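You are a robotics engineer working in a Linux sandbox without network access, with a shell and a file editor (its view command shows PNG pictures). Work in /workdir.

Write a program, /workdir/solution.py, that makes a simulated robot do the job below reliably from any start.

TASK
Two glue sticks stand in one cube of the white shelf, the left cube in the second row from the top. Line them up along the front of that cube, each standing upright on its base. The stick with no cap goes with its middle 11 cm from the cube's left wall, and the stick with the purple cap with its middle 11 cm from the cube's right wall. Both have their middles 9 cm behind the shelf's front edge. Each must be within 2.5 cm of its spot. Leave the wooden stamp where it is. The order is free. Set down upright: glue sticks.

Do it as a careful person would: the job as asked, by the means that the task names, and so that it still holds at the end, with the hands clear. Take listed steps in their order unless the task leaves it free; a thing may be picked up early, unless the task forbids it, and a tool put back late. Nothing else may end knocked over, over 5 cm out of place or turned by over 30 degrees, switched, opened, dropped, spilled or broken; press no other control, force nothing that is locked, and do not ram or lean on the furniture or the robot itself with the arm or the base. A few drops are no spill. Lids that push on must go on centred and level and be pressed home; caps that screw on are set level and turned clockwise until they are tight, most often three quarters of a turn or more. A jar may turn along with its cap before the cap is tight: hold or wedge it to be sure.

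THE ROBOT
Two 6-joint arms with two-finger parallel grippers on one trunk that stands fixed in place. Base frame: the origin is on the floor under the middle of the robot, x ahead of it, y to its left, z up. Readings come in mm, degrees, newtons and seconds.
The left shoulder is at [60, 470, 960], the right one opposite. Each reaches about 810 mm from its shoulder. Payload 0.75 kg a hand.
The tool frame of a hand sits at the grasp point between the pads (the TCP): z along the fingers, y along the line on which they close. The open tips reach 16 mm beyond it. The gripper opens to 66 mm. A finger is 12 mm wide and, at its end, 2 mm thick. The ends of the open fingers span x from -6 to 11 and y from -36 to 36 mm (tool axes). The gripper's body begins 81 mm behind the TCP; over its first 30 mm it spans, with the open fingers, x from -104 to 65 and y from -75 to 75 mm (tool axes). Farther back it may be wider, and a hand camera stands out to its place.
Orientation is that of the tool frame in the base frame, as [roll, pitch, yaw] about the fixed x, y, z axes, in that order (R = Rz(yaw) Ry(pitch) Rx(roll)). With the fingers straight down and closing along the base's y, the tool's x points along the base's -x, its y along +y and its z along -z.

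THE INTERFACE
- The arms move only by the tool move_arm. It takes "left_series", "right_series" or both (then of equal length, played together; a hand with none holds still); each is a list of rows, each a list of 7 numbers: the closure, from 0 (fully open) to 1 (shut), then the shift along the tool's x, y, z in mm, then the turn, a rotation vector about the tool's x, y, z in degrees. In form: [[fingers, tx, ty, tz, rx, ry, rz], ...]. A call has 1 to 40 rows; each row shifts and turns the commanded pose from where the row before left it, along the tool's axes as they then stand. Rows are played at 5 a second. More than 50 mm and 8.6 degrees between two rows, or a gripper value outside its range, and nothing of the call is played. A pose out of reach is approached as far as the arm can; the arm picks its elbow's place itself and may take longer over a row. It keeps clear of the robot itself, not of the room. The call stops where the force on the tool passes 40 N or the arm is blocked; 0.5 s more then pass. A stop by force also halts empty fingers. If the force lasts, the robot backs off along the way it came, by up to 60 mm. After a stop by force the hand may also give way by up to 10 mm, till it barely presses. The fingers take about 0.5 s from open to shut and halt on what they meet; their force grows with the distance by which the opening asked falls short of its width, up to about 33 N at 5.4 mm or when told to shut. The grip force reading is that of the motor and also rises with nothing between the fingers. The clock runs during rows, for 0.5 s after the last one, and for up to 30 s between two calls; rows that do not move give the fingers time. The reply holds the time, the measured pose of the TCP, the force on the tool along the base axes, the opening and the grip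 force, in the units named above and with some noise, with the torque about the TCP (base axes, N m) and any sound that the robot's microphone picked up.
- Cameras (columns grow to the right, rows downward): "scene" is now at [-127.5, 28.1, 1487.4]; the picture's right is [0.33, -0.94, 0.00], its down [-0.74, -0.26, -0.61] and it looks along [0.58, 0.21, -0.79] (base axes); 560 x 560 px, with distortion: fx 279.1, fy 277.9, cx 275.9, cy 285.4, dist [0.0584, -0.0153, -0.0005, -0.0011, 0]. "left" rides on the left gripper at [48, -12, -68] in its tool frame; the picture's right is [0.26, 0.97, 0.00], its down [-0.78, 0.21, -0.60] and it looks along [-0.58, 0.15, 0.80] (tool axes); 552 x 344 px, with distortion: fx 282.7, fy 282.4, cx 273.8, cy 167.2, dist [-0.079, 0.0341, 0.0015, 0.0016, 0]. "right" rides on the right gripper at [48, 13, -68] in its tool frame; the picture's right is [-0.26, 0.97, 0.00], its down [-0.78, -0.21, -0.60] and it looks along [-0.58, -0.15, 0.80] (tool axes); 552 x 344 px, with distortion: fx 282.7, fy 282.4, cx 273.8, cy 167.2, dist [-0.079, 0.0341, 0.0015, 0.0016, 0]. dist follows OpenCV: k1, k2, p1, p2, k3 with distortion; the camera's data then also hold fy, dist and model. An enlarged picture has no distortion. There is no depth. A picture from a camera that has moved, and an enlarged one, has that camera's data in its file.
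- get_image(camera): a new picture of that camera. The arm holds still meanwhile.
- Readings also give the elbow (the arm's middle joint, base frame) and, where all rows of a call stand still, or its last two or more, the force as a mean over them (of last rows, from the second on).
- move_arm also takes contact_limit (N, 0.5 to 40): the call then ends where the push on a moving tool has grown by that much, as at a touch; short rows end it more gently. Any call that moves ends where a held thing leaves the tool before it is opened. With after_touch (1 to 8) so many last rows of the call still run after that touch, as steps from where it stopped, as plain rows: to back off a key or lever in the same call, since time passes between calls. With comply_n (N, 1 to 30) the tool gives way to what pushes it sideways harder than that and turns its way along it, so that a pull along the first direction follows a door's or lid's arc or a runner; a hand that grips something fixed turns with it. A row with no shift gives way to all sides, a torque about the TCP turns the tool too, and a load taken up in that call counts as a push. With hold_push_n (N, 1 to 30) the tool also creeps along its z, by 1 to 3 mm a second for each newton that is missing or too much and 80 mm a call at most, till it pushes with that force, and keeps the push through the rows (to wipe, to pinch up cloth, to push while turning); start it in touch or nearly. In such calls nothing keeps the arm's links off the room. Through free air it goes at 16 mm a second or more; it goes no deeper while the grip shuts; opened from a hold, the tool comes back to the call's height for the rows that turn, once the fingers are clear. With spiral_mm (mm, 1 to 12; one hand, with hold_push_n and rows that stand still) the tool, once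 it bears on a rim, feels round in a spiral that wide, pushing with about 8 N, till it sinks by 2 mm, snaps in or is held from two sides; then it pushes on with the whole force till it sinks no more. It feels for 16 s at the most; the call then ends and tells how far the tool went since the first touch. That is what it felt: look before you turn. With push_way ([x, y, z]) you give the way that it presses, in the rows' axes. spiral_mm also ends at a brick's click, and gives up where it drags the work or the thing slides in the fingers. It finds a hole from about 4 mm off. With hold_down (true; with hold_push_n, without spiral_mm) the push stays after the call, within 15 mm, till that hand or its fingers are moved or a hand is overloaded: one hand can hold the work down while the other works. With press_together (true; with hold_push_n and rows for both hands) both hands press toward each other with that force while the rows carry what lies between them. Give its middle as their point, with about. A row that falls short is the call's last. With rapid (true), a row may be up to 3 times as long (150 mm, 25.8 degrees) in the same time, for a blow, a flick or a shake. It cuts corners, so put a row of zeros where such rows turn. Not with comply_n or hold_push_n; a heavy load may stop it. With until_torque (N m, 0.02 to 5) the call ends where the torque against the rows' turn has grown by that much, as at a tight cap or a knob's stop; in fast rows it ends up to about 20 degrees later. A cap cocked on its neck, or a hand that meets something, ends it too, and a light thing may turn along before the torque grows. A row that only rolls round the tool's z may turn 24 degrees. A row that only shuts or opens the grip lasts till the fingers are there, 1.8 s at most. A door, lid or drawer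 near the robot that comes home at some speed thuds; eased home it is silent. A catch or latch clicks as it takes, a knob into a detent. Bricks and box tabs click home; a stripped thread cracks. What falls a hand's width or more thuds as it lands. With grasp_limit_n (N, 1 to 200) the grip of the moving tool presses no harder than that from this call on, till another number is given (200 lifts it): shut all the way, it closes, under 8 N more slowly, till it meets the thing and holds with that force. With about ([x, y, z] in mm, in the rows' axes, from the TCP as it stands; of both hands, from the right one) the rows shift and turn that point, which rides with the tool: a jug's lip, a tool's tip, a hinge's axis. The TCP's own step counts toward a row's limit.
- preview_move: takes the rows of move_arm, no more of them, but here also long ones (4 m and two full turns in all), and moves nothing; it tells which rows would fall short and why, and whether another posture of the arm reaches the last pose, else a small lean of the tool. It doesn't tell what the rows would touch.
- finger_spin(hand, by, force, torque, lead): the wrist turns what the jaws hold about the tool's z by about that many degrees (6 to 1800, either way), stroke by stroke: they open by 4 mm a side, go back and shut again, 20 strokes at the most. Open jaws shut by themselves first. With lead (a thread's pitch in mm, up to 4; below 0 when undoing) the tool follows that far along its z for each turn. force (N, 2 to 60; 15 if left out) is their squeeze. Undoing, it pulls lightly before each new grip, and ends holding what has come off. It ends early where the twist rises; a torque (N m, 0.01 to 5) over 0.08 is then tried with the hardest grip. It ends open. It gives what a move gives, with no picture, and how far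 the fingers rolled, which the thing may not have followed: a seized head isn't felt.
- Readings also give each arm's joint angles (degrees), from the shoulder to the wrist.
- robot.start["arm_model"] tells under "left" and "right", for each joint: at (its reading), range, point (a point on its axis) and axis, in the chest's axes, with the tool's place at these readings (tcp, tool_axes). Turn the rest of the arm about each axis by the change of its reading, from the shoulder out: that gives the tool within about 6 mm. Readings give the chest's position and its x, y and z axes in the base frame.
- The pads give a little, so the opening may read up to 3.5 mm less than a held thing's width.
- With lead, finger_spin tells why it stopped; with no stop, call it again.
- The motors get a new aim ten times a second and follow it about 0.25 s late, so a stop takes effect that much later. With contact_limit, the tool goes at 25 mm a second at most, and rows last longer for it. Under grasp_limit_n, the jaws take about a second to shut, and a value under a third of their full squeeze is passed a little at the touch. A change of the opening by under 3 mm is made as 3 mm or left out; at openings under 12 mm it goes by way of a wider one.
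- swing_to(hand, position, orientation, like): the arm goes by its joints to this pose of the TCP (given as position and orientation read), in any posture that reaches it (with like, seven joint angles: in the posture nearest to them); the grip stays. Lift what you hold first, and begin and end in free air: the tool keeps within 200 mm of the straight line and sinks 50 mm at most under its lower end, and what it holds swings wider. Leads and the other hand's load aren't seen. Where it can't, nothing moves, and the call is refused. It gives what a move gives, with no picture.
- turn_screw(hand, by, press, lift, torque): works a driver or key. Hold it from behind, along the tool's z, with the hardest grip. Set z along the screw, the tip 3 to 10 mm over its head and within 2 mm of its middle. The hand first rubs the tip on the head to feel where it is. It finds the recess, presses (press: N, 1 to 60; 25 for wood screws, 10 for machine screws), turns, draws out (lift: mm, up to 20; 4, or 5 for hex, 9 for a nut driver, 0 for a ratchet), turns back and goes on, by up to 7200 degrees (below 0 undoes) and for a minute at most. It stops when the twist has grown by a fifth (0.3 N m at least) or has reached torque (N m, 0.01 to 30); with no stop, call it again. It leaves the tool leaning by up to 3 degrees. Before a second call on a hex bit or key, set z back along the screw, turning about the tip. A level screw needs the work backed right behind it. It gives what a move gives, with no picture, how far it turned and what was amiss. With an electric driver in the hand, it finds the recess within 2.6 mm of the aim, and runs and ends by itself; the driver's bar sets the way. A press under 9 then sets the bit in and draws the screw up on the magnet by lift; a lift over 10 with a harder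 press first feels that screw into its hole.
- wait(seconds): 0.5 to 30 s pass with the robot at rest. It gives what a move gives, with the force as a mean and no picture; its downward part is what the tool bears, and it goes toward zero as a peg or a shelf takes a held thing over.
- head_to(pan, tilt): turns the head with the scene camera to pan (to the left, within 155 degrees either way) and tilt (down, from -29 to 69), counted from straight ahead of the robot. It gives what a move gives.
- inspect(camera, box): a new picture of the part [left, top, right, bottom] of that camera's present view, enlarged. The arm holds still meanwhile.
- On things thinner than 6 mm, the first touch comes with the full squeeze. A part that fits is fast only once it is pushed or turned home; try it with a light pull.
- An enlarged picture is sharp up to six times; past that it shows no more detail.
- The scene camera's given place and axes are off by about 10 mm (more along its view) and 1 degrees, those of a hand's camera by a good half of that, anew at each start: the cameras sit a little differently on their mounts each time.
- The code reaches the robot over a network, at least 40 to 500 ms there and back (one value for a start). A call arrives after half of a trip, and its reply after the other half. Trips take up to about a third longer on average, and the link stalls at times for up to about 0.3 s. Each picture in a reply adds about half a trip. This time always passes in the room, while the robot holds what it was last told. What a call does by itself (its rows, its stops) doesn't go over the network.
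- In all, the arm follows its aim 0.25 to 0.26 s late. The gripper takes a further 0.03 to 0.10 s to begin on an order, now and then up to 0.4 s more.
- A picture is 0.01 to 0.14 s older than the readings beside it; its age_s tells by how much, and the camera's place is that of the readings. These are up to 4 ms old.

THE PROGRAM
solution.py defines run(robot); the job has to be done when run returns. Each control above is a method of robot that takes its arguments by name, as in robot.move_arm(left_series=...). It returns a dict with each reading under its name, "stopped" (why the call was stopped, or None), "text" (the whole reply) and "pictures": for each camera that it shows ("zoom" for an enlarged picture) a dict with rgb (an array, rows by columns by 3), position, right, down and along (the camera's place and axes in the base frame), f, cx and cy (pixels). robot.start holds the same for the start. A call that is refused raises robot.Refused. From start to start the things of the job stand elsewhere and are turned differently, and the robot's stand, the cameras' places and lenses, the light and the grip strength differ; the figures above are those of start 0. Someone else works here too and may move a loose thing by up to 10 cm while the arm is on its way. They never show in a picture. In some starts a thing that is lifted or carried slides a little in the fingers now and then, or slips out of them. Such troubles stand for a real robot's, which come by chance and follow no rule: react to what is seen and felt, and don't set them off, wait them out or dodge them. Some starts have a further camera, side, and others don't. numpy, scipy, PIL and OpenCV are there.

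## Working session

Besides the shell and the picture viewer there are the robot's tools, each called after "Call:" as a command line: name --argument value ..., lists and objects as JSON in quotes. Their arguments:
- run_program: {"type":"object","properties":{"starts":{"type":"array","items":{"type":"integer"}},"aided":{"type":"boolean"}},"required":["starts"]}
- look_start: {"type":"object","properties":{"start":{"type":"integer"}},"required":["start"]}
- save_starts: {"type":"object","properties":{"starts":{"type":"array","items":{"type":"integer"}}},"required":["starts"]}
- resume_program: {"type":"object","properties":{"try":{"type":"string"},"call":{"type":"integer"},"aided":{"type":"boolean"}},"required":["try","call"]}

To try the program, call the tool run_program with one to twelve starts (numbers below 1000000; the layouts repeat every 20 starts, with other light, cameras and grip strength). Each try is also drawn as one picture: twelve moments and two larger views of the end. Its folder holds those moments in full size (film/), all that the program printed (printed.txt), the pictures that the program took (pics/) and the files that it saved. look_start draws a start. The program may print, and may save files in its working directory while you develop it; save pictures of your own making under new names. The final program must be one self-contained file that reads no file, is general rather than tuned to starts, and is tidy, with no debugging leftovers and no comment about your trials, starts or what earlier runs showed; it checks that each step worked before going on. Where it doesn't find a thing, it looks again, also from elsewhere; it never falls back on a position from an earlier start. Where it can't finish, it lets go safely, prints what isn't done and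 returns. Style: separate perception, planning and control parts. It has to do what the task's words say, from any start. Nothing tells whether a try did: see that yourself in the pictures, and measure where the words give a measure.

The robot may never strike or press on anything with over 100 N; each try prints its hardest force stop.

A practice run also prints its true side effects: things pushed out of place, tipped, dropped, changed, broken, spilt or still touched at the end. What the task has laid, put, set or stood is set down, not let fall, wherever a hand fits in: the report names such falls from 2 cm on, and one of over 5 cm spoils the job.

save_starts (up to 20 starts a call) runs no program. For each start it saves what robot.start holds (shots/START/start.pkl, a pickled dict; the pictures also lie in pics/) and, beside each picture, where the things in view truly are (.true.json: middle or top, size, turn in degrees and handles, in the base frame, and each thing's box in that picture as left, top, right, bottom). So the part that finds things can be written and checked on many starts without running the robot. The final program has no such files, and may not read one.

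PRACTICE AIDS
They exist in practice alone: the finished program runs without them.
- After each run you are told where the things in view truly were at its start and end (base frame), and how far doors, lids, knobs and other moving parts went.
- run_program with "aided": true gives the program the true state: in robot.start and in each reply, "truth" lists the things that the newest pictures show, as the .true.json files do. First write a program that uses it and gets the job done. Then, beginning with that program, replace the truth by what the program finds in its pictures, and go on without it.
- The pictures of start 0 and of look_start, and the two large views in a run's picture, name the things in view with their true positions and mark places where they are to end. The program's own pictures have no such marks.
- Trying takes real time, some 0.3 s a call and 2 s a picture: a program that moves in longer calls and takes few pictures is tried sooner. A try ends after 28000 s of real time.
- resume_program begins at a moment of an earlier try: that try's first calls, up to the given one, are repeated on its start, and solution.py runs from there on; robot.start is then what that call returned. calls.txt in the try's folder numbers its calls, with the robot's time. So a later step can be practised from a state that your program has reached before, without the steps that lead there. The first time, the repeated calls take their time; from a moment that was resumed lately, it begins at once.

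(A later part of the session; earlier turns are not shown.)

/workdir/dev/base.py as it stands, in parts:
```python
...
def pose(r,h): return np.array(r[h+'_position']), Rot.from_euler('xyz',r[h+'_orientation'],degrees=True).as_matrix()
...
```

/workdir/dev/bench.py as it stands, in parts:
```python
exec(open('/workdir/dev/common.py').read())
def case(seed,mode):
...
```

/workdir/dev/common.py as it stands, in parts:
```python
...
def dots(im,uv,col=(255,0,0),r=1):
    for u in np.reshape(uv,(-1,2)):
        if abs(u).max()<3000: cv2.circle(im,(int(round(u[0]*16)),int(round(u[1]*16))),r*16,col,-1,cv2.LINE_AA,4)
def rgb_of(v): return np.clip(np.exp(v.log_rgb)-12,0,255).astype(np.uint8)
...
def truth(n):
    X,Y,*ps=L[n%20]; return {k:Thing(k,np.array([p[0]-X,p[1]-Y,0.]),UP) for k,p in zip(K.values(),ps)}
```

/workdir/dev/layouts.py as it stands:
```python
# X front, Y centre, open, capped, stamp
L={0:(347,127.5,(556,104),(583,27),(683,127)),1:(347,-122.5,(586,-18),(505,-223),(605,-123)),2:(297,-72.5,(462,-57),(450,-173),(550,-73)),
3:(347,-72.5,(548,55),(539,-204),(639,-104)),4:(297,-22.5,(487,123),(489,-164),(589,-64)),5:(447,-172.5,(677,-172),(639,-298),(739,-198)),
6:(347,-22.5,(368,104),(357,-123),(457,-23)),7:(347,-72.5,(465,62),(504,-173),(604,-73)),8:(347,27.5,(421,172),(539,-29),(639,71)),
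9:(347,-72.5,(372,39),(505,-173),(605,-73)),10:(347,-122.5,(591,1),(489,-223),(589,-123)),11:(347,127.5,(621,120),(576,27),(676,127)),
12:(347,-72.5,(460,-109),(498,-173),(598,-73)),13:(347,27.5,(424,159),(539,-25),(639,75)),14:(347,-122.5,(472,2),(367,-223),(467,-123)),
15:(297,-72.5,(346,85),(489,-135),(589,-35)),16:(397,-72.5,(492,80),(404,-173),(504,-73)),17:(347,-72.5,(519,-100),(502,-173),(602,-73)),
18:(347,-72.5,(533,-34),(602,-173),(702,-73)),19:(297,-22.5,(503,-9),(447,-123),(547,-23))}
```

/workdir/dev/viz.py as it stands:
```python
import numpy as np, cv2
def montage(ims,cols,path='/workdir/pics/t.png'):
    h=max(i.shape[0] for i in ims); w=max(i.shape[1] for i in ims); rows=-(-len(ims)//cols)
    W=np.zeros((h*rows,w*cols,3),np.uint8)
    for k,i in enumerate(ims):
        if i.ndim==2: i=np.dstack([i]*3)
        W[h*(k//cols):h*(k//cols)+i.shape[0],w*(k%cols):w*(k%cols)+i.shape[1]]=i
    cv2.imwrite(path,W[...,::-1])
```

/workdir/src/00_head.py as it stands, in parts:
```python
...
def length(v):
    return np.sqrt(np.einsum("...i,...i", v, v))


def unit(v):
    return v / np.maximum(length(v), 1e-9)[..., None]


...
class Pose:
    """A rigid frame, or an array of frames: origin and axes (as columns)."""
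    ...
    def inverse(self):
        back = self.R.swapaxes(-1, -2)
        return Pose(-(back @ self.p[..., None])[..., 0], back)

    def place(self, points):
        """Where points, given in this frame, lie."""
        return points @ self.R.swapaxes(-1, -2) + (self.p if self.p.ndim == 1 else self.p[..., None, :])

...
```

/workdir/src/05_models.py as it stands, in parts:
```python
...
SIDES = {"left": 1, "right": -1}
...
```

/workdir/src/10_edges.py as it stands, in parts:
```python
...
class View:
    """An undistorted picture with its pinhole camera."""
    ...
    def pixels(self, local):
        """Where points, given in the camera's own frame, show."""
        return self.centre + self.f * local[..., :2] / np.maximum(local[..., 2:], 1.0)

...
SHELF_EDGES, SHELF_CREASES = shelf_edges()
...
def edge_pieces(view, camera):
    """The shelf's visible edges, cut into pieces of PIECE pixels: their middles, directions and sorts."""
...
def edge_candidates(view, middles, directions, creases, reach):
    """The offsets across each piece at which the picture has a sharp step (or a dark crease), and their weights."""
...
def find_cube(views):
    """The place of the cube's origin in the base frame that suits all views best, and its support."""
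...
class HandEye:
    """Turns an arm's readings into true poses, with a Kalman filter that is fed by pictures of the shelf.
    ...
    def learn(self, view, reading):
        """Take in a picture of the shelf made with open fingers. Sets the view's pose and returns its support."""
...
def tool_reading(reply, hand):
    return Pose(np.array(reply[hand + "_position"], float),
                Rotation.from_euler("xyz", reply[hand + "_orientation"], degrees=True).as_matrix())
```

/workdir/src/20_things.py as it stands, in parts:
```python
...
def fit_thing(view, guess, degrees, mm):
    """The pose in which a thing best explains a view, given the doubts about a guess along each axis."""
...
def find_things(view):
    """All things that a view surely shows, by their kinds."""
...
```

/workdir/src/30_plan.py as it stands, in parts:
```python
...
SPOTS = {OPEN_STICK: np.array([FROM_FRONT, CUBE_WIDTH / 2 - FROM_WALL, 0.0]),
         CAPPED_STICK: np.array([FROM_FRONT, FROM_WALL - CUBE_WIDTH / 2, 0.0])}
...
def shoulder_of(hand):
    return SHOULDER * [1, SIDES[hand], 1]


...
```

```bash
cd /workdir && python3 dev/summ.py 021; grep -E "learn|find_things|plan_next|find_cube" runs/021_start75/log.txt | cut -c1-260; ls runs/020_start75/pics; cat dev/common.py
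```

```text
021_start75 cube 301 -78 s291 e224 e12 e9 L61cs L53ocs 
  #16 r c(195,-65)>(90,-59) c0.05 o50 h-40 p37 aim[-3  2  1] aim[-3  2  1] w17.8 ih(0 -0.5 1 t4)g16 ih(0 -0.3 1 t4)g23 ih(0 -0.2 1 t4)g1 L60cs L53ocs 
  #62 r o(50,158)>(90,59) c0.62 o36 h80 p37 aim[-1  0 -1] aim[-1  0  0] w17.8 ih(2 0.0 0 t0)g20 ih(2 0.0 0 t0)g19 ih(2 0.0 0 t0)g-0 L60ocs
#8 find_cube [301.2 -77.5 743. ] 290.8  (7.3s)
#13 learn 61.3 [ 0.  -0.2 -0.1  1.1 -0.7  0.7 -0.1  0.   0.   0.4  0.7 -4.1  0.3] m[-8.9  3.   9.7] (0.1s)
#13 find_things capped[195.7 -62.1   0. ] stamp[292.5  38.9   0. ]  (0.3s)
#16 learn 53.3 [-0.2 -0.  -0.1  0.9 -1.2  0.4 -0.2  0.1  0.   0.1  0.3 -7.2  0.1] m[-8.9  3.   9.7] (0.1s)
#16 find_things capped[195.3 -65.    0. ] open[ 51.  157.5   0. ] stamp[294.7  35.4   0. ]  (0.8s)
#16 plan_next right capped[195.3 -65.    0. ]->capped[ 90.  -58.8   0. ] cost 0.05 open 50 pick [195.  -64.7  37. ]h-40 p37 held capped[29.3  0.  22.7]ax[-80.   0. -60.]  (2.7s)
#59 learn 60.1 [-0.2 -0.  -0.1  0.9 -1.2  0.4 -0.3  0.1  0.   0.   0.3 -6.7  0.2] m[-8.9  3.   9.7] (0.1s)
#59 find_things capped[ 95.2 -58.2   0. ] stamp[292.   38.6   0. ]  (0.4s)
#62 learn 53.3 [-0.3 -0.  -0.1  0.9 -1.2  0.2 -0.3  0.1  0.  -0.   0.2 -7.3  0.2] m[-8.9  3.   9.7] (0.1s)
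#62 find_things capped[ 94.6 -59.9   0. ] open[ 50.4 157.6   0. ] stamp[292.5  36.1   0. ]  (1.0s)
#62 plan_next right open[ 50.4 157.6   0. ]->open[90.  58.8  0. ] cost 0.62 open 36 pick [ 49.1 150.3  37. ]h80 p37 held open[25.   0.  28.2]ax[-80.   0. -60.]  (0.8s)
#109 learn 60.1 [-0.3  0.  -0.1  0.9 -1.2  0.2 -0.3  0.1  0.  -0.1  0.2 -7.   0.1] m[-8.9  3.   9.7] (0.2s)
#109 find_things capped[ 94.9 -58.3   0. ] open[92.4 61.5  0. ] stamp[291.6  38.3   0. ]  (0.5s)
#109 plan_next   (0.0s)
000_left.json
000_left.png
000_right.json
000_right.png
000_scene.json
000_scene.png
000_side.json
000_side.png
009_left.json
009_left.png
010_right.json
010_right.png
016_right.json
016_right.png
020_right.json
020_right.png
027_right.json
027_right.png
032_right.json
032_right.png
041_right.json
041_right.png
045_right.json
045_right.png
050_right.json
050_right.png
060_right.json
060_right.png
073_right.json
073_right.png
076_right.json
076_right.png
import sys,pickle,glob,time,json; sys.path.insert(0,'/workdir/dev')
from viz import *
from layouts import L
import numpy as np
np.set_printoptions(precision=1,suppress=True,linewidth=200)
for f in sorted(glob.glob('/workdir/src/*.py')): exec(compile(open(f).read(),f,'exec'))
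def datasets():
    for f in sorted(glob.glob('/workdir/runs/00[45]*/out.pkl')):
        d=pickle.load(open(f,'rb')); d['n']=int(f.split('start')[1].split('/')[0]); d['Y']=L[d['n']%20][1]; yield d
def dots(im,uv,col=(255,0,0),r=1):
    for u in np.reshape(uv,(-1,2)):
        if abs(u).max()<3000: cv2.circle(im,(int(round(u[0]*16)),int(round(u[1]*16))),r*16,col,-1,cv2.LINE_AA,4)
def rgb_of(v): return np.clip(np.exp(v.log_rgb)-12,0,255).astype(np.uint8)
K={'open':OPEN_STICK,'capped':CAPPED_STICK,'stamp':STAMP}
def posed_views():
    for d in datasets():
        eye=None; origin=np.array([d['X'],d['Y'],743.])
        for name,h,r,p in d['out']:
            if name=='farzoom' or r[h+'_width']<65: continue
            v=View(p); rd=tool_reading(r,h)
            if eye is None: eye=HandEye(SHOULDER*[1,SIDES[h],1],origin+[5,-6,0],rd.inverse()@v.pose)
            eye.learn(v,rd)
            yield d['n'],name,v,{k:Thing(K[k],(np.array(d['truth'][k])-origin)*[1,1,0],UP) for k in K}
def breakdown(space,tools,opening,held=None):
    if tools.p.ndim==1: tools=tools[None]
    local = np.concatenate([GRIPPER_BODY, *(wireframe(finger, 14) for finger in fingers(opening)),*([held.hull] if held else [])])
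    P = Posture(shoulder_of(space.hand) - space.origin, tools)
    joints = [tools.p - 135 * tools.R[..., 2], P.wrist, P.elbow, P.shoulder]
    links = np.concatenate([np.linspace(a, b, count, axis=-2) for a, b, count in zip(joints, joints[1:], (3, 12, 10))], -2)
    names=['wall','floor','table']+[t.kind.name[-8:] for t in space.things]+['idle']; out=[]
    for nm,d,e in zip(names,space.distances(tools.place(local)),space.distances(links)):
        i=np.unravel_index(d.argmin(),d.shape)
        if d.min()<14: out.append(f'{nm}:{d.min():.0f}@{local[i[1]].round().astype(int)}')
        if e.min()<52: out.append(f'{nm}:link{e.min(0).argmin()} {e.min()-38:.0f}')
    i=P.slack().argmin()
    return ' '.join(out)+' slack %.0f bend %.0f q4 %.0f q6 %.0f up %.0f'%(P.slack()[i],angle(P.forearm,tools.R[...,2])[i],angle(P.side,P.hinge)[i],angle(P.hinge,tools.R[...,1])[i],angle(UP,P.elbow-P.shoulder)[i])
def replay(run):
    """yields (call number, hand, view with pose, eye, reading, width, is_shelf_view) for each hand picture of a recorded run"""
    f=glob.glob('/workdir/runs/'+run+'*/rec.pkl')[0]; d=pickle.load(open(f,'rb')); s=d['start']; n=int(f.split('start')[1].split('/')[0])
    origin=np.array([*L[n%20][:2],743.]); noms={h:tool_reading(s,h).inverse()@View(s['pictures'][h]).pose for h in SIDES}
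    eyes={h:HandEye(shoulder_of(h),origin,noms[h]) for h in SIDES}; last=s; k=0
    for i,(name,kw,r) in enumerate(d['calls']):
        if name=='move_arm': last=r
        if name!='get_image': continue
        k+=1
        if k<=2: continue
        h=kw['camera']; v=View(r['pictures'][h]); rd=v.pose@noms[h].inverse(); w=last[h+'_width']; e=eyes[h]
        shelf=w>64 and rd.p[2]>860
        if shelf: e.learn(v,rd)
        else:
            v.pose=e.camera(rd)
            if w>24: v.hide_fingers(e.mount,w)
        yield i+1,h,v,e,rd,w,shelf
def truth(n):
    X,Y,*ps=L[n%20]; return {k:Thing(k,np.array([p[0]-X,p[1]-Y,0.]),UP) for k,p in zip(K.values(),ps)}
```

```bash
cd /workdir && head -22 runs/021_start75/log.txt | cut -c1-200; cut -c1-150 runs/020_start75/calls.txt | head -24; cat runs/020_start75/pics/016_right.json; python3 - <<'EOF'
import pickle,numpy as np
d=pickle.load(open('/workdir/runs/021_start75/rec.pkl','rb'))
s=d['start']
for h in('left','right'): print(h,s[h+'_position'],s[h+'_orientation'],s[h+'_joint angles'])
for i,(n,k,r) in enumerate(d['calls'][:14]):
    if n=='move_arm':
        h='left' if 'left_series' in k else 'right'
        print(i+1,h,len(k[h+'_series']),r['clock'],r[h+'_position'],r[h+'_joint angles'],r[h+'_ft_force'],r['text'][:260].split('clock')[0].replace('\n',' '))
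EOF
```

```text
#1 pass_through  err [  0.1   0.8  -0.    8.5   1.  -62.1] (0.0s)
#2 pass_through  err [-0.2 -0.1  0.1 -0.2  0.  -1.2] (0.0s)
#3 pass_through  err [  9.7  35.6  29.   37.6 200.2 -92.6] (0.0s)
#4 pass_through  err [-0.8 -0.3 -0.4 -1.   0.2 -3.4] (0.0s)
#5 pass_through  err [  9.7  35.8  29.   36.7 200.  -93.3] (0.0s)
#6 pass_through  err [-0.2 -0.6  0.2 -0.1 -0.6 -0.7] (0.0s)
#8 find_cube [301.2 -77.5 743. ] 290.8  (7.3s)
#9 pass_through  err [  9.7  35.9  29.   35.9 200.  -93.6] (0.0s)
#10 pass_through  err [ 0.1  0.   0.1 -0.5 -0.7  0.3] (0.0s)
#10 settle  err [0. 0. 0. 0. 0. 0.] (0.0s)
#10 route path mid [-155.8 -131.   232. ]h25 p59  (0.0s)
#11 pass_through  err [ 2.2 -0.   0.3 -1.1 -0.6 12.4] (0.0s)
#12 pass_through  err [-2.1  0.2  0.   0.3  0.1 -9.4] (0.0s)
#13 learn 61.3 [ 0.  -0.2 -0.1  1.1 -0.7  0.7 -0.1  0.   0.   0.4  0.7 -4.1  0.3] m[-8.9  3.   9.7] (0.1s)
#13 find_things capped[195.7 -62.1   0. ] stamp[292.5  38.9   0. ]  (0.3s)
#13 route path mid [-140.7  -10.5  212.5]h5 p63  (0.0s)
#14 pass_through  err [-0.1  0.1  0.5 -0.5  0.7  0.2] (0.0s)
#15 pass_through  err [-0.4 -0.1 -0.3  0.4 -0.5  0. ] (0.0s)
#16 learn 53.3 [-0.2 -0.  -0.1  0.9 -1.2  0.4 -0.2  0.1  0.   0.1  0.3 -7.2  0.1] m[-8.9  3.   9.7] (0.1s)
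#16 find_things capped[195.3 -65.    0. ] open[ 51.  157.5   0. ] stamp[294.7  35.4   0. ]  (0.8s)
#16 survey  tool [-127.    48.3  215.1]h-9 p62 gap 0.0 w65.9 (1.4s)
#16 plan_next right capped[195.3 -65.    0. ]->capped[ 90.  -58.8   0. ] cost 0.05 open 50 pick [195.  -64.7  37. ]h-40 p37 held capped[29.3  0.  22.7]ax[-80.   0. -60.]  (2.7s)
1 3.4 s move_arm
2 4.8 s move_arm
3 5.7 s move_arm
4 9.0 s move_arm
5 9.9 s move_arm
6 10.7 s move_arm
7 10.8 s get_image
8 11.0 s get_image
9 20.9 s move_arm
10 21.7 s move_arm
11 23.2 s move_arm
12 24.6 s move_arm
13 24.8 s get_image
14 26.9 s move_arm
15 28.1 s move_arm
16 28.2 s get_image
17 41.7 s move_arm
18 43.5 s move_arm
19 45.2 s move_arm
20 46.8 s move_arm
21 46.9 s get_image
22 48.9 s move_arm
23 50.5 s move_arm
24 51.9 s move_arm
{"position": [78.4, -159.2, 989.0], "right": [-0.1188, 0.989, 0.088], "down": [0.4524, -0.025, 0.8915], "along": [0.8839, 0.1458, -0.4445], "f": 282.7, "cx": 273.8, "cy": 167.2, "fy": 282.4, "dist": [-0.079, 0.0341, 0.0015, 0.0016, 0], "model": "radial", "age_s": 0.095}left [499.1, 469.3, 903.2] [179.9, -0.7, -180.0] [0.1, 21.3, 0.0, 91.3, -0.1, 68.2, 0.2]
right [228.1, -178.0, 1015.1] [-179.4, -0.4, -179.8] [60.1, -3.1, 0.0, 102.3, 0.1, 81.5, 59.8]
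1 left 17 3.4 [178.5, 470.3, 897.9] [0.1, -39.7, 0.0, 155.7, -0.2, 65.6, 0.1] [13.9, 3.5, -0.4] 
2 right 4 4.8 [169.8, -178.0, 1013.9] [69.4, -7.6, 0.0, 107.5, 0.0, 81.0, 69.0] [5.2, 13.3, 3.6] 
3 left 18 5.6 [177.6, 470.2, 897.4] [0.1, -39.9, 0.0, 155.8, -0.2, 65.6, 0.1] [13.5, 1.4, -0.6] 
4 right 13 8.9 [139.0, -269.8, 986.6] [98.4, -38.8, 0.0, 144.4, -36.1, 65.9, 81.1] [-0.8, 10.0, 4.1] 
5 left 10 9.7 [176.7, 470.0, 896.7] [0.1, -40.0, 0.0, 156.0, -0.2, 65.7, 0.1] [11.5, 1.2, -1.5] 
6 right 1 10.5 [139.9, -270.6, 989.3] [98.2, -39.8, 0.0, 144.6, -36.3, 65.7, 80.4] [-3.7, 3.1, -4.8] 
9 left 10 18.7 [175.9, 470.0, 896.4] [0.2, -40.1, 0.0, 156.1, -0.1, 65.8, 0.2] [7.3, 1.0, -2.5] 
10 right 1 19.6 [139.5, -270.7, 990.3] [97.7, -40.1, 0.0, 144.4, -35.5, 65.5, 79.9] [-2.8, 0.8, -8.1] 
11 right 4 21.0 [144.3, -209.1, 987.4] [92.6, -25.1, 0.0, 134.7, -33.9, 59.6, 82.7] [-1.8, -9.2, -3.1] 
12 right 4 22.4 [151.5, -147.4, 950.6] [89.2, -5.7, 0.0, 122.7, -30.7, 58.3, 84.0] [0.3, -12.7, -4.0] 
14 right 4 24.4 [164.6, -76.2, 955.7] [88.6, 10.5, 0.0, 101.5, -30.4, 69.4, 94.9] [-0.6, -14.8, -2.6] 
```

View /workdir/runs/020_start75/film.png

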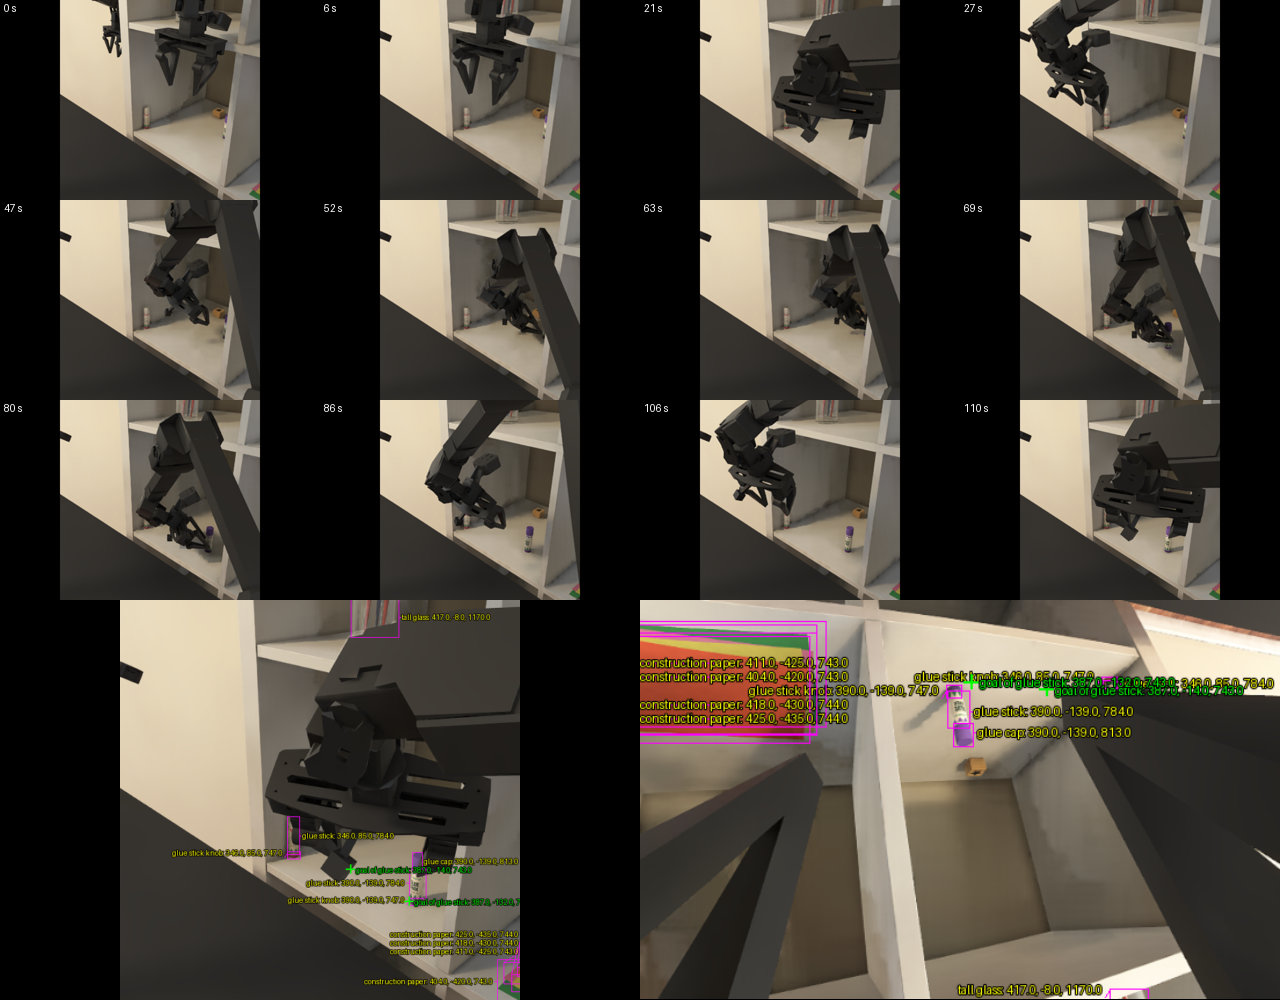

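```bash
cd /workdir && export OMP_NUM_THREADS=1; cat dev/viz.py; cat >> dev/common.py <<'EOF'
def load_pic(path):
    from PIL import Image
    p=json.load(open(path[:-4]+'.json')); p['rgb']=np.array(Image.open(path).convert('RGB')); return p
EOF
cat > /tmp/d.py <<'EOF'
exec(open('/workdir/dev/common.py').read())
d=pickle.load(open('/workdir/runs/021_start75/rec.pkl','rb')); s=d['start']
for i in (0,2): print([l for l in d['calls'][i][2]['text'].split('\n') if not l.startswith(('left_','right_','chest','head','clock'))])
print([(j['range']) for j in s['arm_model']['left']['joints']] if 'joints' in s['arm_model']['left'] else s['arm_model']['left'])
P='/workdir/runs/020_start75/pics/'
o,sup=find_cube([View(load_pic(P+n+'.png')) for n in('000_scene','000_side','009_left','010_right')]); print(o,sup)
nom=tool_reading(s,'right').inverse()@View(s['pictures']['right']).pose
e=HandEye(shoulder_of('right'),o,nom); ims=[]
for n in('016','020','073','076'):
    v=View(load_pic(P+n+'_right.png')); rd=v.pose@nom.inverse(); sup=e.learn(v,rd); f=find_things(v)
    print(n,'%.0f'%sup,e.state,e.mount.p-nom.p,v.pose.p,[(t.kind.name[-5:],t.base) for t in f.values()])
    im=rgb_of(v); pts=edge_pieces(v,v.pose)[0]; dots(im,v.pixels(v.pose.inverse().place(pts))); ims.append(cv2.resize(im,None,fx=2,fy=2))
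cv2.imwrite('/tmp/a.png',np.vstack(ims[:2])[...,::-1])
EOF
python3 /tmp/d.py
```

```text
import numpy as np, cv2
def montage(ims,cols,path='/workdir/pics/t.png'):
    h=max(i.shape[0] for i in ims); w=max(i.shape[1] for i in ims); rows=-(-len(ims)//cols)
    W=np.zeros((h*rows,w*cols,3),np.uint8)
    for k,i in enumerate(ims):
        if i.ndim==2: i=np.dstack([i]*3)
        W[h*(k//cols):h*(k//cols)+i.shape[0],w*(k%cols):w*(k%cols)+i.shape[1]]=i
    cv2.imwrite(path,W[...,::-1])
["left hand out of reach, approached as far as the arm can: row 14 (row 14: the arm would meet the robot's body; short by 9.0 mm and 0.0 degrees)", "left joints allow a turn about the tool's z of: [0.0, 0.0]"]
["left hand out of reach, approached as far as the arm can: row 1 (row 1: the arm would meet the robot's body; short by 24.0 mm and 0.0 degrees)", "left joints allow a turn about the tool's z of: [0.0, 0.0]"]
{'at': [0.14, 21.26, 0.0, 91.28, -0.12, 68.16, 0.16], 'range': [[-175.0, 175.0], [-104.0, 70.0], [0.0, 0.0], [2.0, 178.0], [-175.0, 175.0], [-105.0, 126.0], [-175.0, 175.0]], 'point': [[60.0, 470.0, -48.1], [60.0, 470.0, 0.0], [60.0, 470.0, 0.0], [224.3, 469.6, 258.0], [409.0, 469.2, 181.3], [501.4, 468.9, 143.0], [500.1, 469.1, 38.2]], 'axis': [[0.0, 0.0, -1.0], [0.0024, 1.0, 0.0], [0.0, 0.0, 0.0], [0.0024, 1.0, 0.0], [-0.9236, 0.0022, 0.3834], [0.0032, 1.0, 0.0019], [0.0123, -0.0019, 0.9999]], 'slides': [False, False, False, False, False, False, False], 'tcp': [499.0, 469.3, -56.8], 'tool_axes': [[-0.9999, -0.0004, 0.0115], [-0.0004, 1.0, 0.0019], [-0.0115, 0.0019, -0.9999]]}
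[301.3 -77.5 743. ] 287.49438806683634
016 62 [ 0.  -0.2 -0.1  1.2 -0.7  0.7 -0.1  0.   0.   0.4  0.8 -3.9  0.3] [-8.9  3.   9.7] [-213.8  -77.7  243.5] [('e cap', array([195.8, -62.1,  -0. ])), ('stamp', array([292.7,  39.1,   0. ]))]
020 52 [ 0.  -0.5  0.   1.3 -0.7  0.4 -0.1  0.   0.   0.2  1.3 -1.1  1. ] [-8.9  3.   9.7] [-187.    78.1  254.9] [('e cap', array([197.6, -61.2,   0. ])), ('o cap', array([ 50.3, 164.1,   0. ])), ('stamp', array([295.6,  40.9,   0. ]))]
073 57 [ 0.  -0.6  0.1  1.3 -0.6  0.5 -0.2  0.   0.   0.3  1.5 -0.6  0.7] [-8.9  3.   9.7] [-211.6  -77.   251.7] [('e cap', array([ 95.8, -65.4,   0. ])), ('stamp', array([291.6,  38.4,   0. ]))]
076 53 [ 0.  -0.7  0.2  1.4 -0.6  0.3 -0.2 -0.  -0.   0.2  1.7  0.3  1. ] [-8.9  3.   9.7] [-186.2   77.1  250.9] [('e cap', array([ 96.6, -64.9,   0. ])), ('o cap', array([ 50.2, 163.6,   0. ])), ('stamp', array([294.7,  40.7,   0. ]))]
```

View /tmp/a.png

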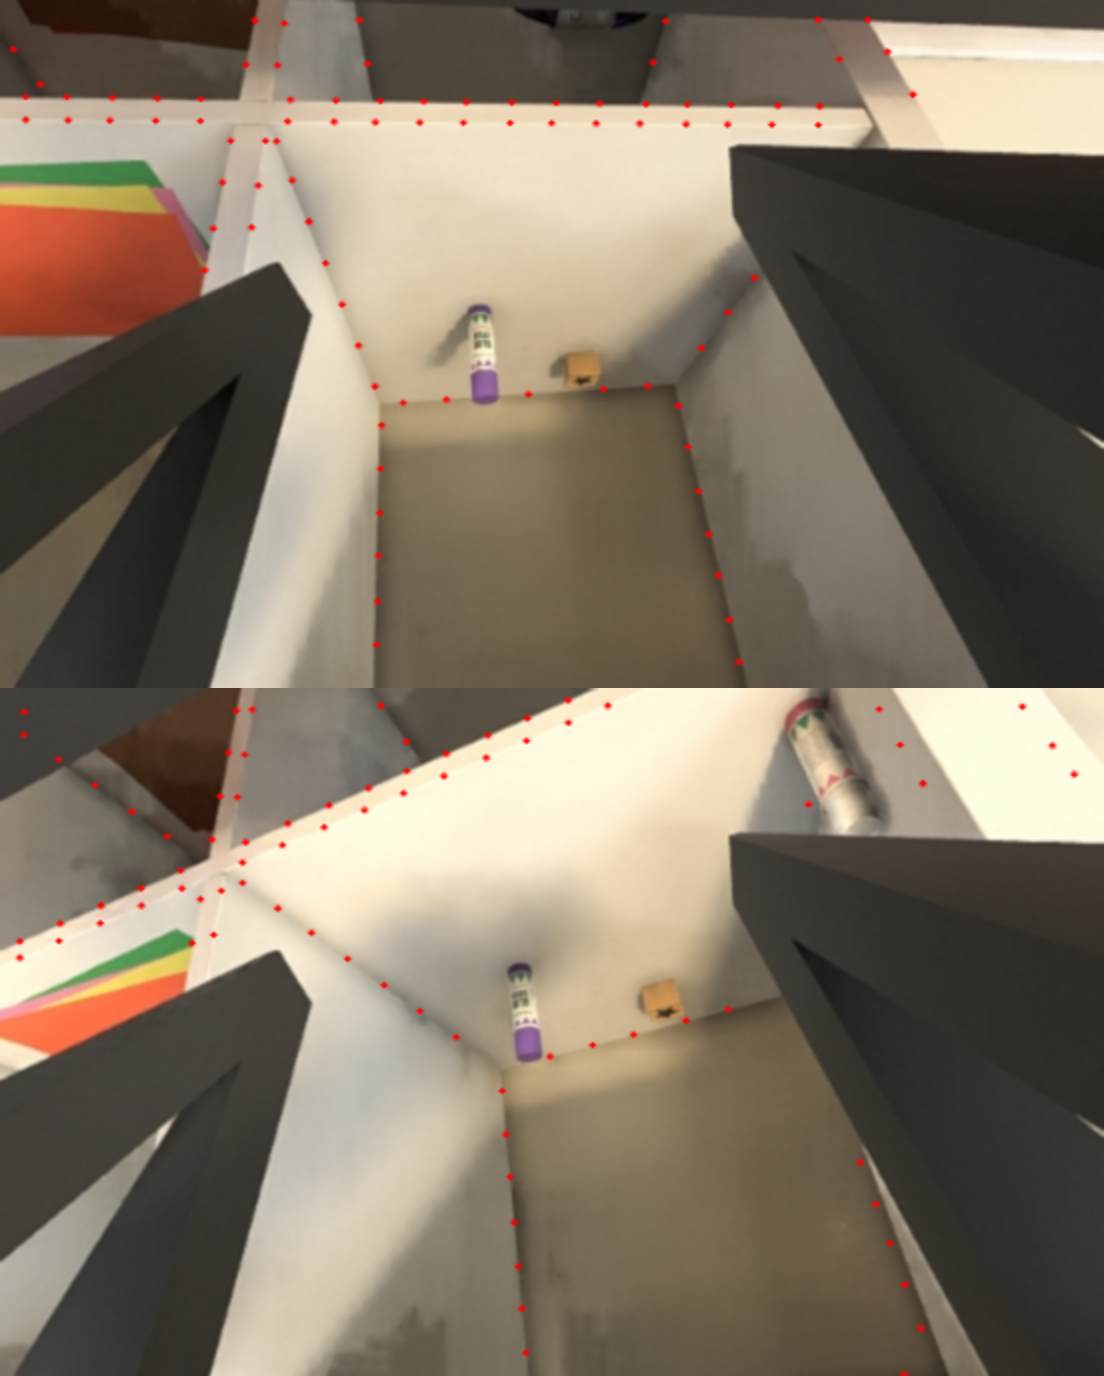

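```bash
cd /workdir && export OMP_NUM_THREADS=1; cat > /tmp/d.py <<'EOF'
exec(open('/workdir/dev/common.py').read())
S={}
for f in glob.glob('/workdir/shots/*/start.pkl'): S[int(f.split('/')[-2])]=(pickle.load(open(f,'rb')),None)
for f in sorted(glob.glob('/workdir/runs/*/rec.pkl')):
    d=pickle.load(open(f,'rb')); S[int(f.split('start')[1].split('/')[0])]=({k:v for k,v in d['start'].items() if k!='pictures'},[i+1 for i,c in enumerate(d['calls']) if 'out of reach' in c[2]['text']])
for lay in range(20):
    print(lay,L[lay][:2],' | '.join(f"{n}:L{np.round(S[n][0]['left_position']).astype(int).tolist()}R{np.round(S[n][0]['right_position']).astype(int).tolist()}{S[n][1] or ''}".replace(' ','') for n in sorted(S) if n%20==lay))
EOF
python3 /tmp/d.py; cat dev/check_first.py
```

```text
0 (347, 127.5) 0:L[298,190,932]R[275,-91,1018] | 40:L[296,194,933]R[298,-469,912] | 60:L[301,184,927]R[297,-470,912][2]
1 (347, -122.5) 1:L[499,469,908]R[266,-233,1010] | 41:L[500,469,954]R[224,-185,960] | 61:L[377,646,932]R[291,-201,927]
2 (297, -72.5) 2:L[499,469,909]R[231,-174,1029] | 42:L[499,469,909]R[229,-176,1030] | 62:L[499,469,909]R[253,-139,1027][1]
3 (347, -72.5) 3:L[499,469,949]R[237,-168,953] | 43:L[499,469,909]R[288,-203,1029] | 63:L[499,469,909]R[301,-184,1028][1]
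4 (297, -22.5) 4:L[499,468,907]R[264,-115,1028] | 44:L[499,469,907]R[264,-111,1028] | 64:L[499,469,907]R[259,-128,1029][1]
5 (447, -172.5) 5:L[290,2,976]R[327,-261,958] | 45:L[289,26,932]R[318,-272,939] | 65:L[289,19,975]R[311,-281,977]
6 (347, -22.5) 6:L[262,120,1028]R[268,-110,1028] | 46:L[411,770,891]R[311,-167,1028] | 66:L[499,471,908]R[257,-134,1021][1]
7 (347, -72.5) 7:L[499,469,914]R[255,-138,920] | 47:L[512,219,980]R[262,-124,1028] | 67:L[499,469,904]R[309,-169,1029][1]
8 (347, 27.5) 8:L[259,132,1005]R[282,-60,898] | 48:L[298,743,1015]R[272,-97,928] | 68:L[295,741,994]R[271,-100,1012]
9 (347, -72.5) 9:L[444,728,916]R[311,-166,1028] | 49:L[282,59,897]R[250,-147,931] | 69:L[499,470,910]R[296,-193,1029][1]
10 (347, -122.5) 10:L[499,471,907]R[291,-202,1026] | 50:L[499,471,907]R[289,-204,1007] | 70:L[499,471,907]R[290,-202,1016][1,3]
11 (347, 127.5) 11:L[243,159,947]R[297,-471,912] | 51:L[306,175,1020]R[297,-471,912] | 71:L[236,169,947]R[297,-471,912][2]
12 (347, -72.5) 12:L[499,469,908]R[225,-183,994] | 52:L[283,56,1016]R[250,-198,1136] | 72:L[284,55,898]R[254,-141,1006]
13 (347, 27.5) 13:L[321,722,1012]R[276,-86,1027] | 53:L[266,117,1004]R[298,-471,912] | 73:L[318,719,929]R[275,-86,1028]
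14 (347, -122.5) 14:L[499,469,952]R[222,-186,959] | 54:L[491,646,894]R[260,-240,930]
15 (297, -72.5) 15:L[499,469,904]R[245,-153,1025] | 55:L[499,469,904]R[245,-154,1027] | 75:L[499,469,903]R[228,-178,1015][1,3,5,9]
16 (397, -72.5) 16:L[359,675,1002]R[235,-170,955] | 56:L[358,674,1029]R[286,-208,948]
17 (347, -72.5) 17:L[284,47,898]R[249,-149,924] | 57:L[500,469,910]R[294,-197,1028][1]
18 (347, -72.5) 18:L[283,53,898]R[301,-183,1026] | 58:L[278,72,1003]R[254,-139,1002]
19 (297, -22.5) 19:L[499,469,909]R[250,-143,1029] | 59:L[499,469,909]R[270,-105,1108][1]
exec(open('/workdir/dev/common.py').read())
def one(run):
    n=int(run.split('start')[1]); T=truth(n); out=[]; c=0; rnd=np.random.default_rng(n); false=[]
    for i,h,v,e,rd,w,shelf in replay(run):
        if w<24: break
        if shelf:
            F=find_things(v)
            out.append(''.join('-' if k not in F else ('L' if not F[k].upright else '')+'%.0f'%length(F[k].middle-t.middle) for k,t in T.items()))
        elif w<60:
            t=min((T[k] for k in SPOTS),key=lambda t:length(t.middle-e.tool(rd).p))
            for _ in range(6):
                g=Thing(t.kind,t.base+turn_about(UP,rnd.uniform(0,360))@AHEAD*rnd.uniform(25,70),UP); s=refind(v,g)
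                if length(s.thing.middle-g.middle)<15 and s.in_sight>.05 and s.likeness>.25: false.append('%.2f(%.0f)'%(s.likeness,length(s.thing.middle-t.middle)))
    return f'{n}:'+' '.join(out+false)
from multiprocessing import Pool
with Pool(2) as p: print(' | '.join(p.map(one,[f.split('/')[-1] for a in sys.argv[1:] for f in sorted(glob.glob('/workdir/runs/'+a+'*'))],1)))
```

```bash
cd /workdir && export OMP_NUM_THREADS=1; cat > dev/mk_shelf.py <<'EOF'
# collect the shelf views (before the first grip, and later ones for the stamp) of recorded runs into one file
exec(open('/workdir/dev/common.py').read())
import os
D={}
for f in sorted(glob.glob('/workdir/runs/0*/rec.pkl')):
    r=f.split('/')[-2]; n=int(r.split('start')[1])
    if int(r[:3]) in (14,15,16,17,18,19): continue
    d=pickle.load(open(f,'rb')); s=d['start']; noms={h:tool_reading(s,h).inverse()@View(s['pictures'][h]).pose for h in SIDES}
    o=[l for l in open(f[:-7]+'log.txt') if 'find_cube' in l][0]; o=np.array(o.split('[')[1].split(']')[0].split(),float)
    last=s; k=0; out=[]; first=True
    for name,kw,rep in d['calls']:
        if name=='move_arm': last=rep
        if name!='get_image': continue
        k+=1; h=kw['camera']; w=last[h+'_width']; p=rep['pictures'][h]
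        if w<24: first=False
        if k>2 and w>64 and (View(p).pose@noms[h].inverse()).p[2]>890: out.append((h,p,first))
    D[r]=dict(n=n,origin=o,views=out)
for P in sorted(glob.glob('/workdir/runs/0[2-9]*/pics/')):
    r=P.split('/')[-3]; n=int(r.split('start')[1])
    if r in D: continue
    fs=sorted(glob.glob(P+'*.png')); hands=[f for f in fs if '/000_' not in f]
    o=find_cube([View(load_pic(f)) for f in fs if 'scene' in f or 'side' in f or f in hands[:2]])[0]; out=[]; first=True
    for f in hands[2:]:
        h=f[:-4].split('_')[-1]; p=load_pic(f); z=(View(p).pose@noms[h].inverse()).p[2]
        if z<800: first=False
        if z>890: out.append((h,p,first))
    D[r]=dict(n=n,origin=o,views=out)
pickle.dump((D,{h:(m.p,m.R) for h,m in noms.items()}),open('/workdir/dev/shelf.pkl','wb')); print(len(D),sum(len(d['views']) for d in D.values()))
EOF
time python3 dev/mk_shelf.py
cat > dev/check_shelf.py <<'EOF'
exec(open('/workdir/dev/common.py').read())
D,noms=pickle.load(open('/workdir/dev/shelf.pkl','rb')); noms={h:Pose(*m) for h,m in noms.items()}
for a in sys.argv[1:]: exec(a)
def one(r):
    d=D[r]; T=truth(d['n']); eyes={h:HandEye(shoulder_of(h),d['origin'],noms[h]) for h in SIDES}; out=[]
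    for h,p,first in d['views']:
        if not first: break
        v=View(p); sup=eyes[h].learn(v,v.pose@noms[h].inverse())
        for k in SPOTS:
            s=fit_thing(v,T[k],0,(10,10,0))
            if s.sure: out.append((d['n'],sup,*(s.thing.base-T[k].base)[:2]))
    return out
if __name__=='__main__':
    from multiprocessing import Pool
    with Pool(2) as p: R=np.array(sum(p.map(one,list(D),1),[]))
    print('n',len(R),'support %.1f'%R[:,1].mean(),'mean',R[:,2:].mean(0),'sd',R[:,2:].std(0).round(2).tolist(),'max',abs(R[:,2:]).max(0))
    print(' worst y',[(int(a[0]),round(a[3],1)) for a in R[np.argsort(-abs(R[:,3]))[:8]].tolist()],'\n worst x',[(int(a[0]),round(a[2],1)) for a in R[np.argsort(-abs(R[:,2]))[:8]].tolist()])
EOF
time python3 dev/check_shelf.py
```

```text
46 195
n 174 support 58.2 mean [ 2.2 -0.1] sd [1.06, 1.18] max [5.5 6.5]
 worst y [(75, 6.5), (63, -3.8), (45, -3.2), (55, -2.9), (42, -2.8), (69, -2.6), (75, -2.5), (47, 2.5)] 
 worst x [(45, 5.5), (75, 5.5), (77, 4.8), (45, 4.6), (83, 4.3), (55, 4.3), (63, 4.2), (77, 4.2)]
real	1m31.146s
user	1m32.710s
sys	0m2.038s

real	0m9.040s
user	0m16.452s
sys	0m0.828s
```

```bash
cd /workdir && export OMP_NUM_THREADS=1; cat > /tmp/d.py <<'EOF'
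exec(open('/workdir/dev/common.py').read())
D,noms=pickle.load(open('/workdir/dev/shelf.pkl','rb')); noms={h:Pose(*m) for h,m in noms.items()}
def one(r):
    d=D[r]; res=[]
    for sc in (0.97,0.98,0.99,1,1.01,1.02,1.03):
        eyes={h:HandEye(shoulder_of(h),d['origin'],noms[h]) for h in SIDES}; tot=0
        for h,p,first in d['views'][:2]:
            v=View(dict(p,f=p['f']*sc,fy=p['fy']*sc)); tot+=eyes[h].learn(v,v.pose@noms[h].inverse())
        res.append(tot)
    return d['n'],p['f'],p['cx'],np.round(np.array(res)-res[3]).astype(int)
from multiprocessing import Pool
with Pool(2) as p:
    for x in p.map(one,list(D)[::3]+['020_start75'],1): print(*x)
# residuals by edge
from collections import defaultdict
res=defaultdict(list)
for r in D:
    d=D[r]; eyes={h:HandEye(shoulder_of(h),d['origin'],noms[h]) for h in SIDES}
    for h,p,first in d['views'][:2]:
        v=View(p); eyes[h].learn(v,v.pose@noms[h].inverse())
        pts,dirs,cr=edge_pieces(v,v.pose); mid=v.pixels(v.pose.inverse().place(pts)); off,w=edge_candidates(v,mid,dirs,cr,8)
        for q,o,ww,di in zip(pts,off,w,dirs):
            e=np.argmin([length(np.cross(q-a,unit(b-a))) for a,b in SHELF_EDGES]); k=np.argmax(ww*np.exp(-.5*(o/3)**2))
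            res[e].append((o[k],ww[k]*(abs(o[k])<5)))
for e in sorted(res):
    a=np.array(res[e]); g=a[a[:,1]>.3,0]
    if len(a)>100: print(SHELF_EDGES[e].round().astype(int).tolist(),len(a),'found %.2f'%(len(g)/len(a)),'median %.2f mad %.2f'%(np.median(g),np.median(abs(g-np.median(g)))))
EOF
time python3 /tmp/d.py
```

```text
multiprocessing.pool.RemoteTraceback: 
"""
Traceback (most recent call last):
  File "/tmp/d.py", line 10, in one
    return d['n'],p['f'],p['cx'],np.round(np.array(res)-res[3]).astype(int)
                  ^
UnboundLocalError: cannot access local variable 'p' where it is not associated with a value
"""

The above exception was the direct cause of the following exception:

Traceback (most recent call last):
  File "/tmp/d.py", line 13, in <module>
    for x in p.map(one,list(D)[::3]+['020_start75'],1): print(*x)
             ~~~~~^^^^^^^^^^^^^^^^^^^^^^^^^^^^^^^^^^^^
UnboundLocalError: cannot access local variable 'p' where it is not associated with a value

real	0m13.904s
user	0m25.628s
sys	0m1.377s
```

```bash
cd /workdir && export OMP_NUM_THREADS=1; sed -i "s/^def one(r):/print('empty',[r for r in D if not D[r]['views']]); D={r:d for r,d in D.items() if d['views']}\ndef one(r):/" /tmp/d.py; time python3 /tmp/d.py 2>&1 | grep -v Warn
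```

```text
empty ['007_start42']
42 282.7 273.8 [-3  1 -5  0  2  2 -1]
56 282.7 273.8 [ 1 -7 -7  0  0 -5 -4]
41 282.7 273.8 [ -8 -11  -4   0  -2  -8 -17]
46 282.7 273.8 [ -3  -6  -2   0  -1  -4 -31]
51 282.7 273.8 [ -4 -11  -7   0  -1  -8  -8]
52 282.7 273.8 [-3 -4 -1  0 -2 -3 -8]
57 282.7 273.8 [-5  1  4  0 -2 -2 -7]
61 282.7 273.8 [-1 -2 -1  0  0  1 -1]
64 282.7 273.8 [-14 -11  -9   0  -2 -10 -10]
67 282.7 273.8 [ 0 -3 -1  0 -6 -1 -8]
70 282.7 273.8 [-4 -7 -7  0 -3 -4 -8]
73 282.7 273.8 [-3  2 -3  0 -3 -3 -5]
75 282.7 273.8 [ 1 -2 -1  0 -2 -2 -5]
78 282.7 273.8 [-5 -6 -4  0  1 -3 -4]
81 282.7 273.8 [ -6 -10  -2   0  -2  -5 -14]
75 282.7 273.8 [ 1 -2 -1  0 -2 -2 -5]
[[0, -169, -16], [0, 169, -16]] 1437 found 1.00 median 0.40 mad 0.18
[[0, -169, -352], [0, -169, -16]] 521 found 0.98 median 0.29 mad 0.52
[[388, -169, -352], [388, -169, -16]] 553 found 0.98 median 1.11 mad 0.40
[[-2, 169, -352], [-2, 169, -16]] 378 found 0.95 median -0.54 mad 0.40
[[388, 169, -352], [388, 169, -16]] 548 found 0.98 median -0.67 mad 0.37
[[0, -169, -352], [388, -169, -352]] 160 found 0.86 median -1.31 mad 0.31
[[0, 169, -352], [388, 169, -352]] 101 found 0.92 median 1.61 mad 0.43
[[0, -169, 0], [0, 169, 0]] 1487 found 0.98 median -0.39 mad 0.24
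[[388, -169, 0], [388, 169, 0]] 581 found 1.00 median -0.35 mad 0.32
[[388, -169, 336], [388, 169, 336]] 153 found 0.99 median 0.28 mad 0.51
[[0, -169, 0], [388, -169, 0]] 500 found 0.92 median -0.44 mad 0.52
[[0, 169, 0], [388, 169, 0]] 401 found 0.85 median 0.63 mad 0.57
[[0, -185, -352], [0, -185, -16]] 558 found 0.98 median -0.01 mad 0.25
[[0, -522, -352], [388, -522, -352]] 270 found 0.92 median -0.10 mad 0.43
[[-2, 207, -336], [-2, 207, 673]] 372 found 0.90 median 0.22 mad 0.32
real	0m42.038s
user	0m54.065s
sys	0m2.477s
```

```bash
cd /workdir && export OMP_NUM_THREADS=1; python3 - <<'EOF'
p='dev/check_shelf.py'; s=open(p).read()
s=s.replace("""def one(r):
    d=D[r];""","""def one(a):
    r,j=a; d=dict(D[r]); d['origin']=d['origin']+np.random.default_rng(j*1000+d['n']).normal(0,4,3)*[1,1,0]*(j>0);""")
s=s.replace("p.map(one,list(D),1)","p.map(one,list(product(D,range(3))),1)")
s=s.replace("for a in sys.argv[1:]: exec(a)","""src=open('/workdir/src/10_edges.py').read()
for a,b in zip(sys.argv[1::2],sys.argv[2::2]):
    assert a in src; src=src.replace(a,b)
exec(src)""")
open(p,'w').write(s)
EOF
python3 dev/check_shelf.py
python3 dev/check_shelf.py 'np.median(np.einsum("ni,ij,nj->n", slopes, spread, slopes))' 'np.max(np.einsum("ni,ij,nj->n", slopes, spread, slopes))'
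python3 dev/check_shelf.py 'int(4 + 3 * doubt)' 'int(4 + 6 * doubt)'
python3 dev/check_shelf.py 'np.median(np.einsum("ni,ij,nj->n", slopes, spread, slopes))' 'np.max(np.einsum("ni,ij,nj->n", slopes, spread, slopes))' 'covariance(0.25, 1.2)' 'covariance(0.35, 2.0)'
python3 dev/check_shelf.py 'int(4 + 3 * doubt)' 'int(4 + 6 * doubt)' 'covariance(0.25, 1.2)' 'covariance(0.35, 2.0)'

```

```text
n 522 support 58.0 mean [ 2.2 -0.1] sd [1.09, 1.35] max [ 5.6 10.9]
 worst y [(67, -10.9), (67, -10.4), (75, 6.6), (75, 6.5), (75, 6.3), (63, -3.9), (63, -3.8), (63, -3.8)] 
 worst x [(75, 5.6), (45, 5.6), (45, 5.5), (45, 5.5), (75, 5.5), (67, 5.4), (75, 5.1), (67, 5.0)]
n 522 support 57.9 mean [ 2.1 -0.2] sd [1.03, 1.26] max [ 5.5 10.9]
 worst y [(67, -10.9), (67, -10.5), (63, -3.9), (63, -3.9), (63, -3.8), (45, -3.1), (45, -3.1), (45, -3.1)] 
 worst x [(45, 5.5), (45, 5.5), (45, 5.5), (67, 5.4), (67, 5.0), (67, 4.9), (45, 4.6), (45, 4.5)]
n 522 support 58.0 mean [ 2.2 -0.1] sd [1.07, 1.31] max [ 5.5 10.9]
 worst y [(67, -10.9), (67, -10.4), (75, 6.5), (75, 6.2), (63, -3.9), (63, -3.8), (63, -3.8), (45, -3.1)] 
 worst x [(45, 5.5), (45, 5.5), (45, 5.5), (75, 5.5), (67, 5.4), (75, 5.1), (67, 5.0), (67, 4.9)]
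n 522 support 58.1 mean [ 2.1 -0.2] sd [1.02, 1.19] max [ 5.6 10.9]
 worst y [(67, -10.9), (63, -3.9), (63, -3.9), (63, -3.9), (45, -3.2), (45, -3.2), (45, -3.1), (55, -3.0)] 
 worst x [(45, 5.6), (45, 5.5), (45, 5.5), (67, 5.1), (45, 4.6), (45, 4.5), (67, 4.5), (67, 4.4)]
n 522 support 58.2 mean [ 2.1 -0.2] sd [1.04, 1.2] max [ 5.5 10.9]
 worst y [(67, -10.9), (63, -3.9), (63, -3.9), (63, -3.9), (45, -3.2), (45, -3.1), (45, -3.1), (55, -3.0)] 
 worst x [(45, 5.5), (45, 5.5), (45, 5.3), (67, 5.1), (77, 4.9), (45, 4.6), (83, 4.6), (45, 4.5)]
```

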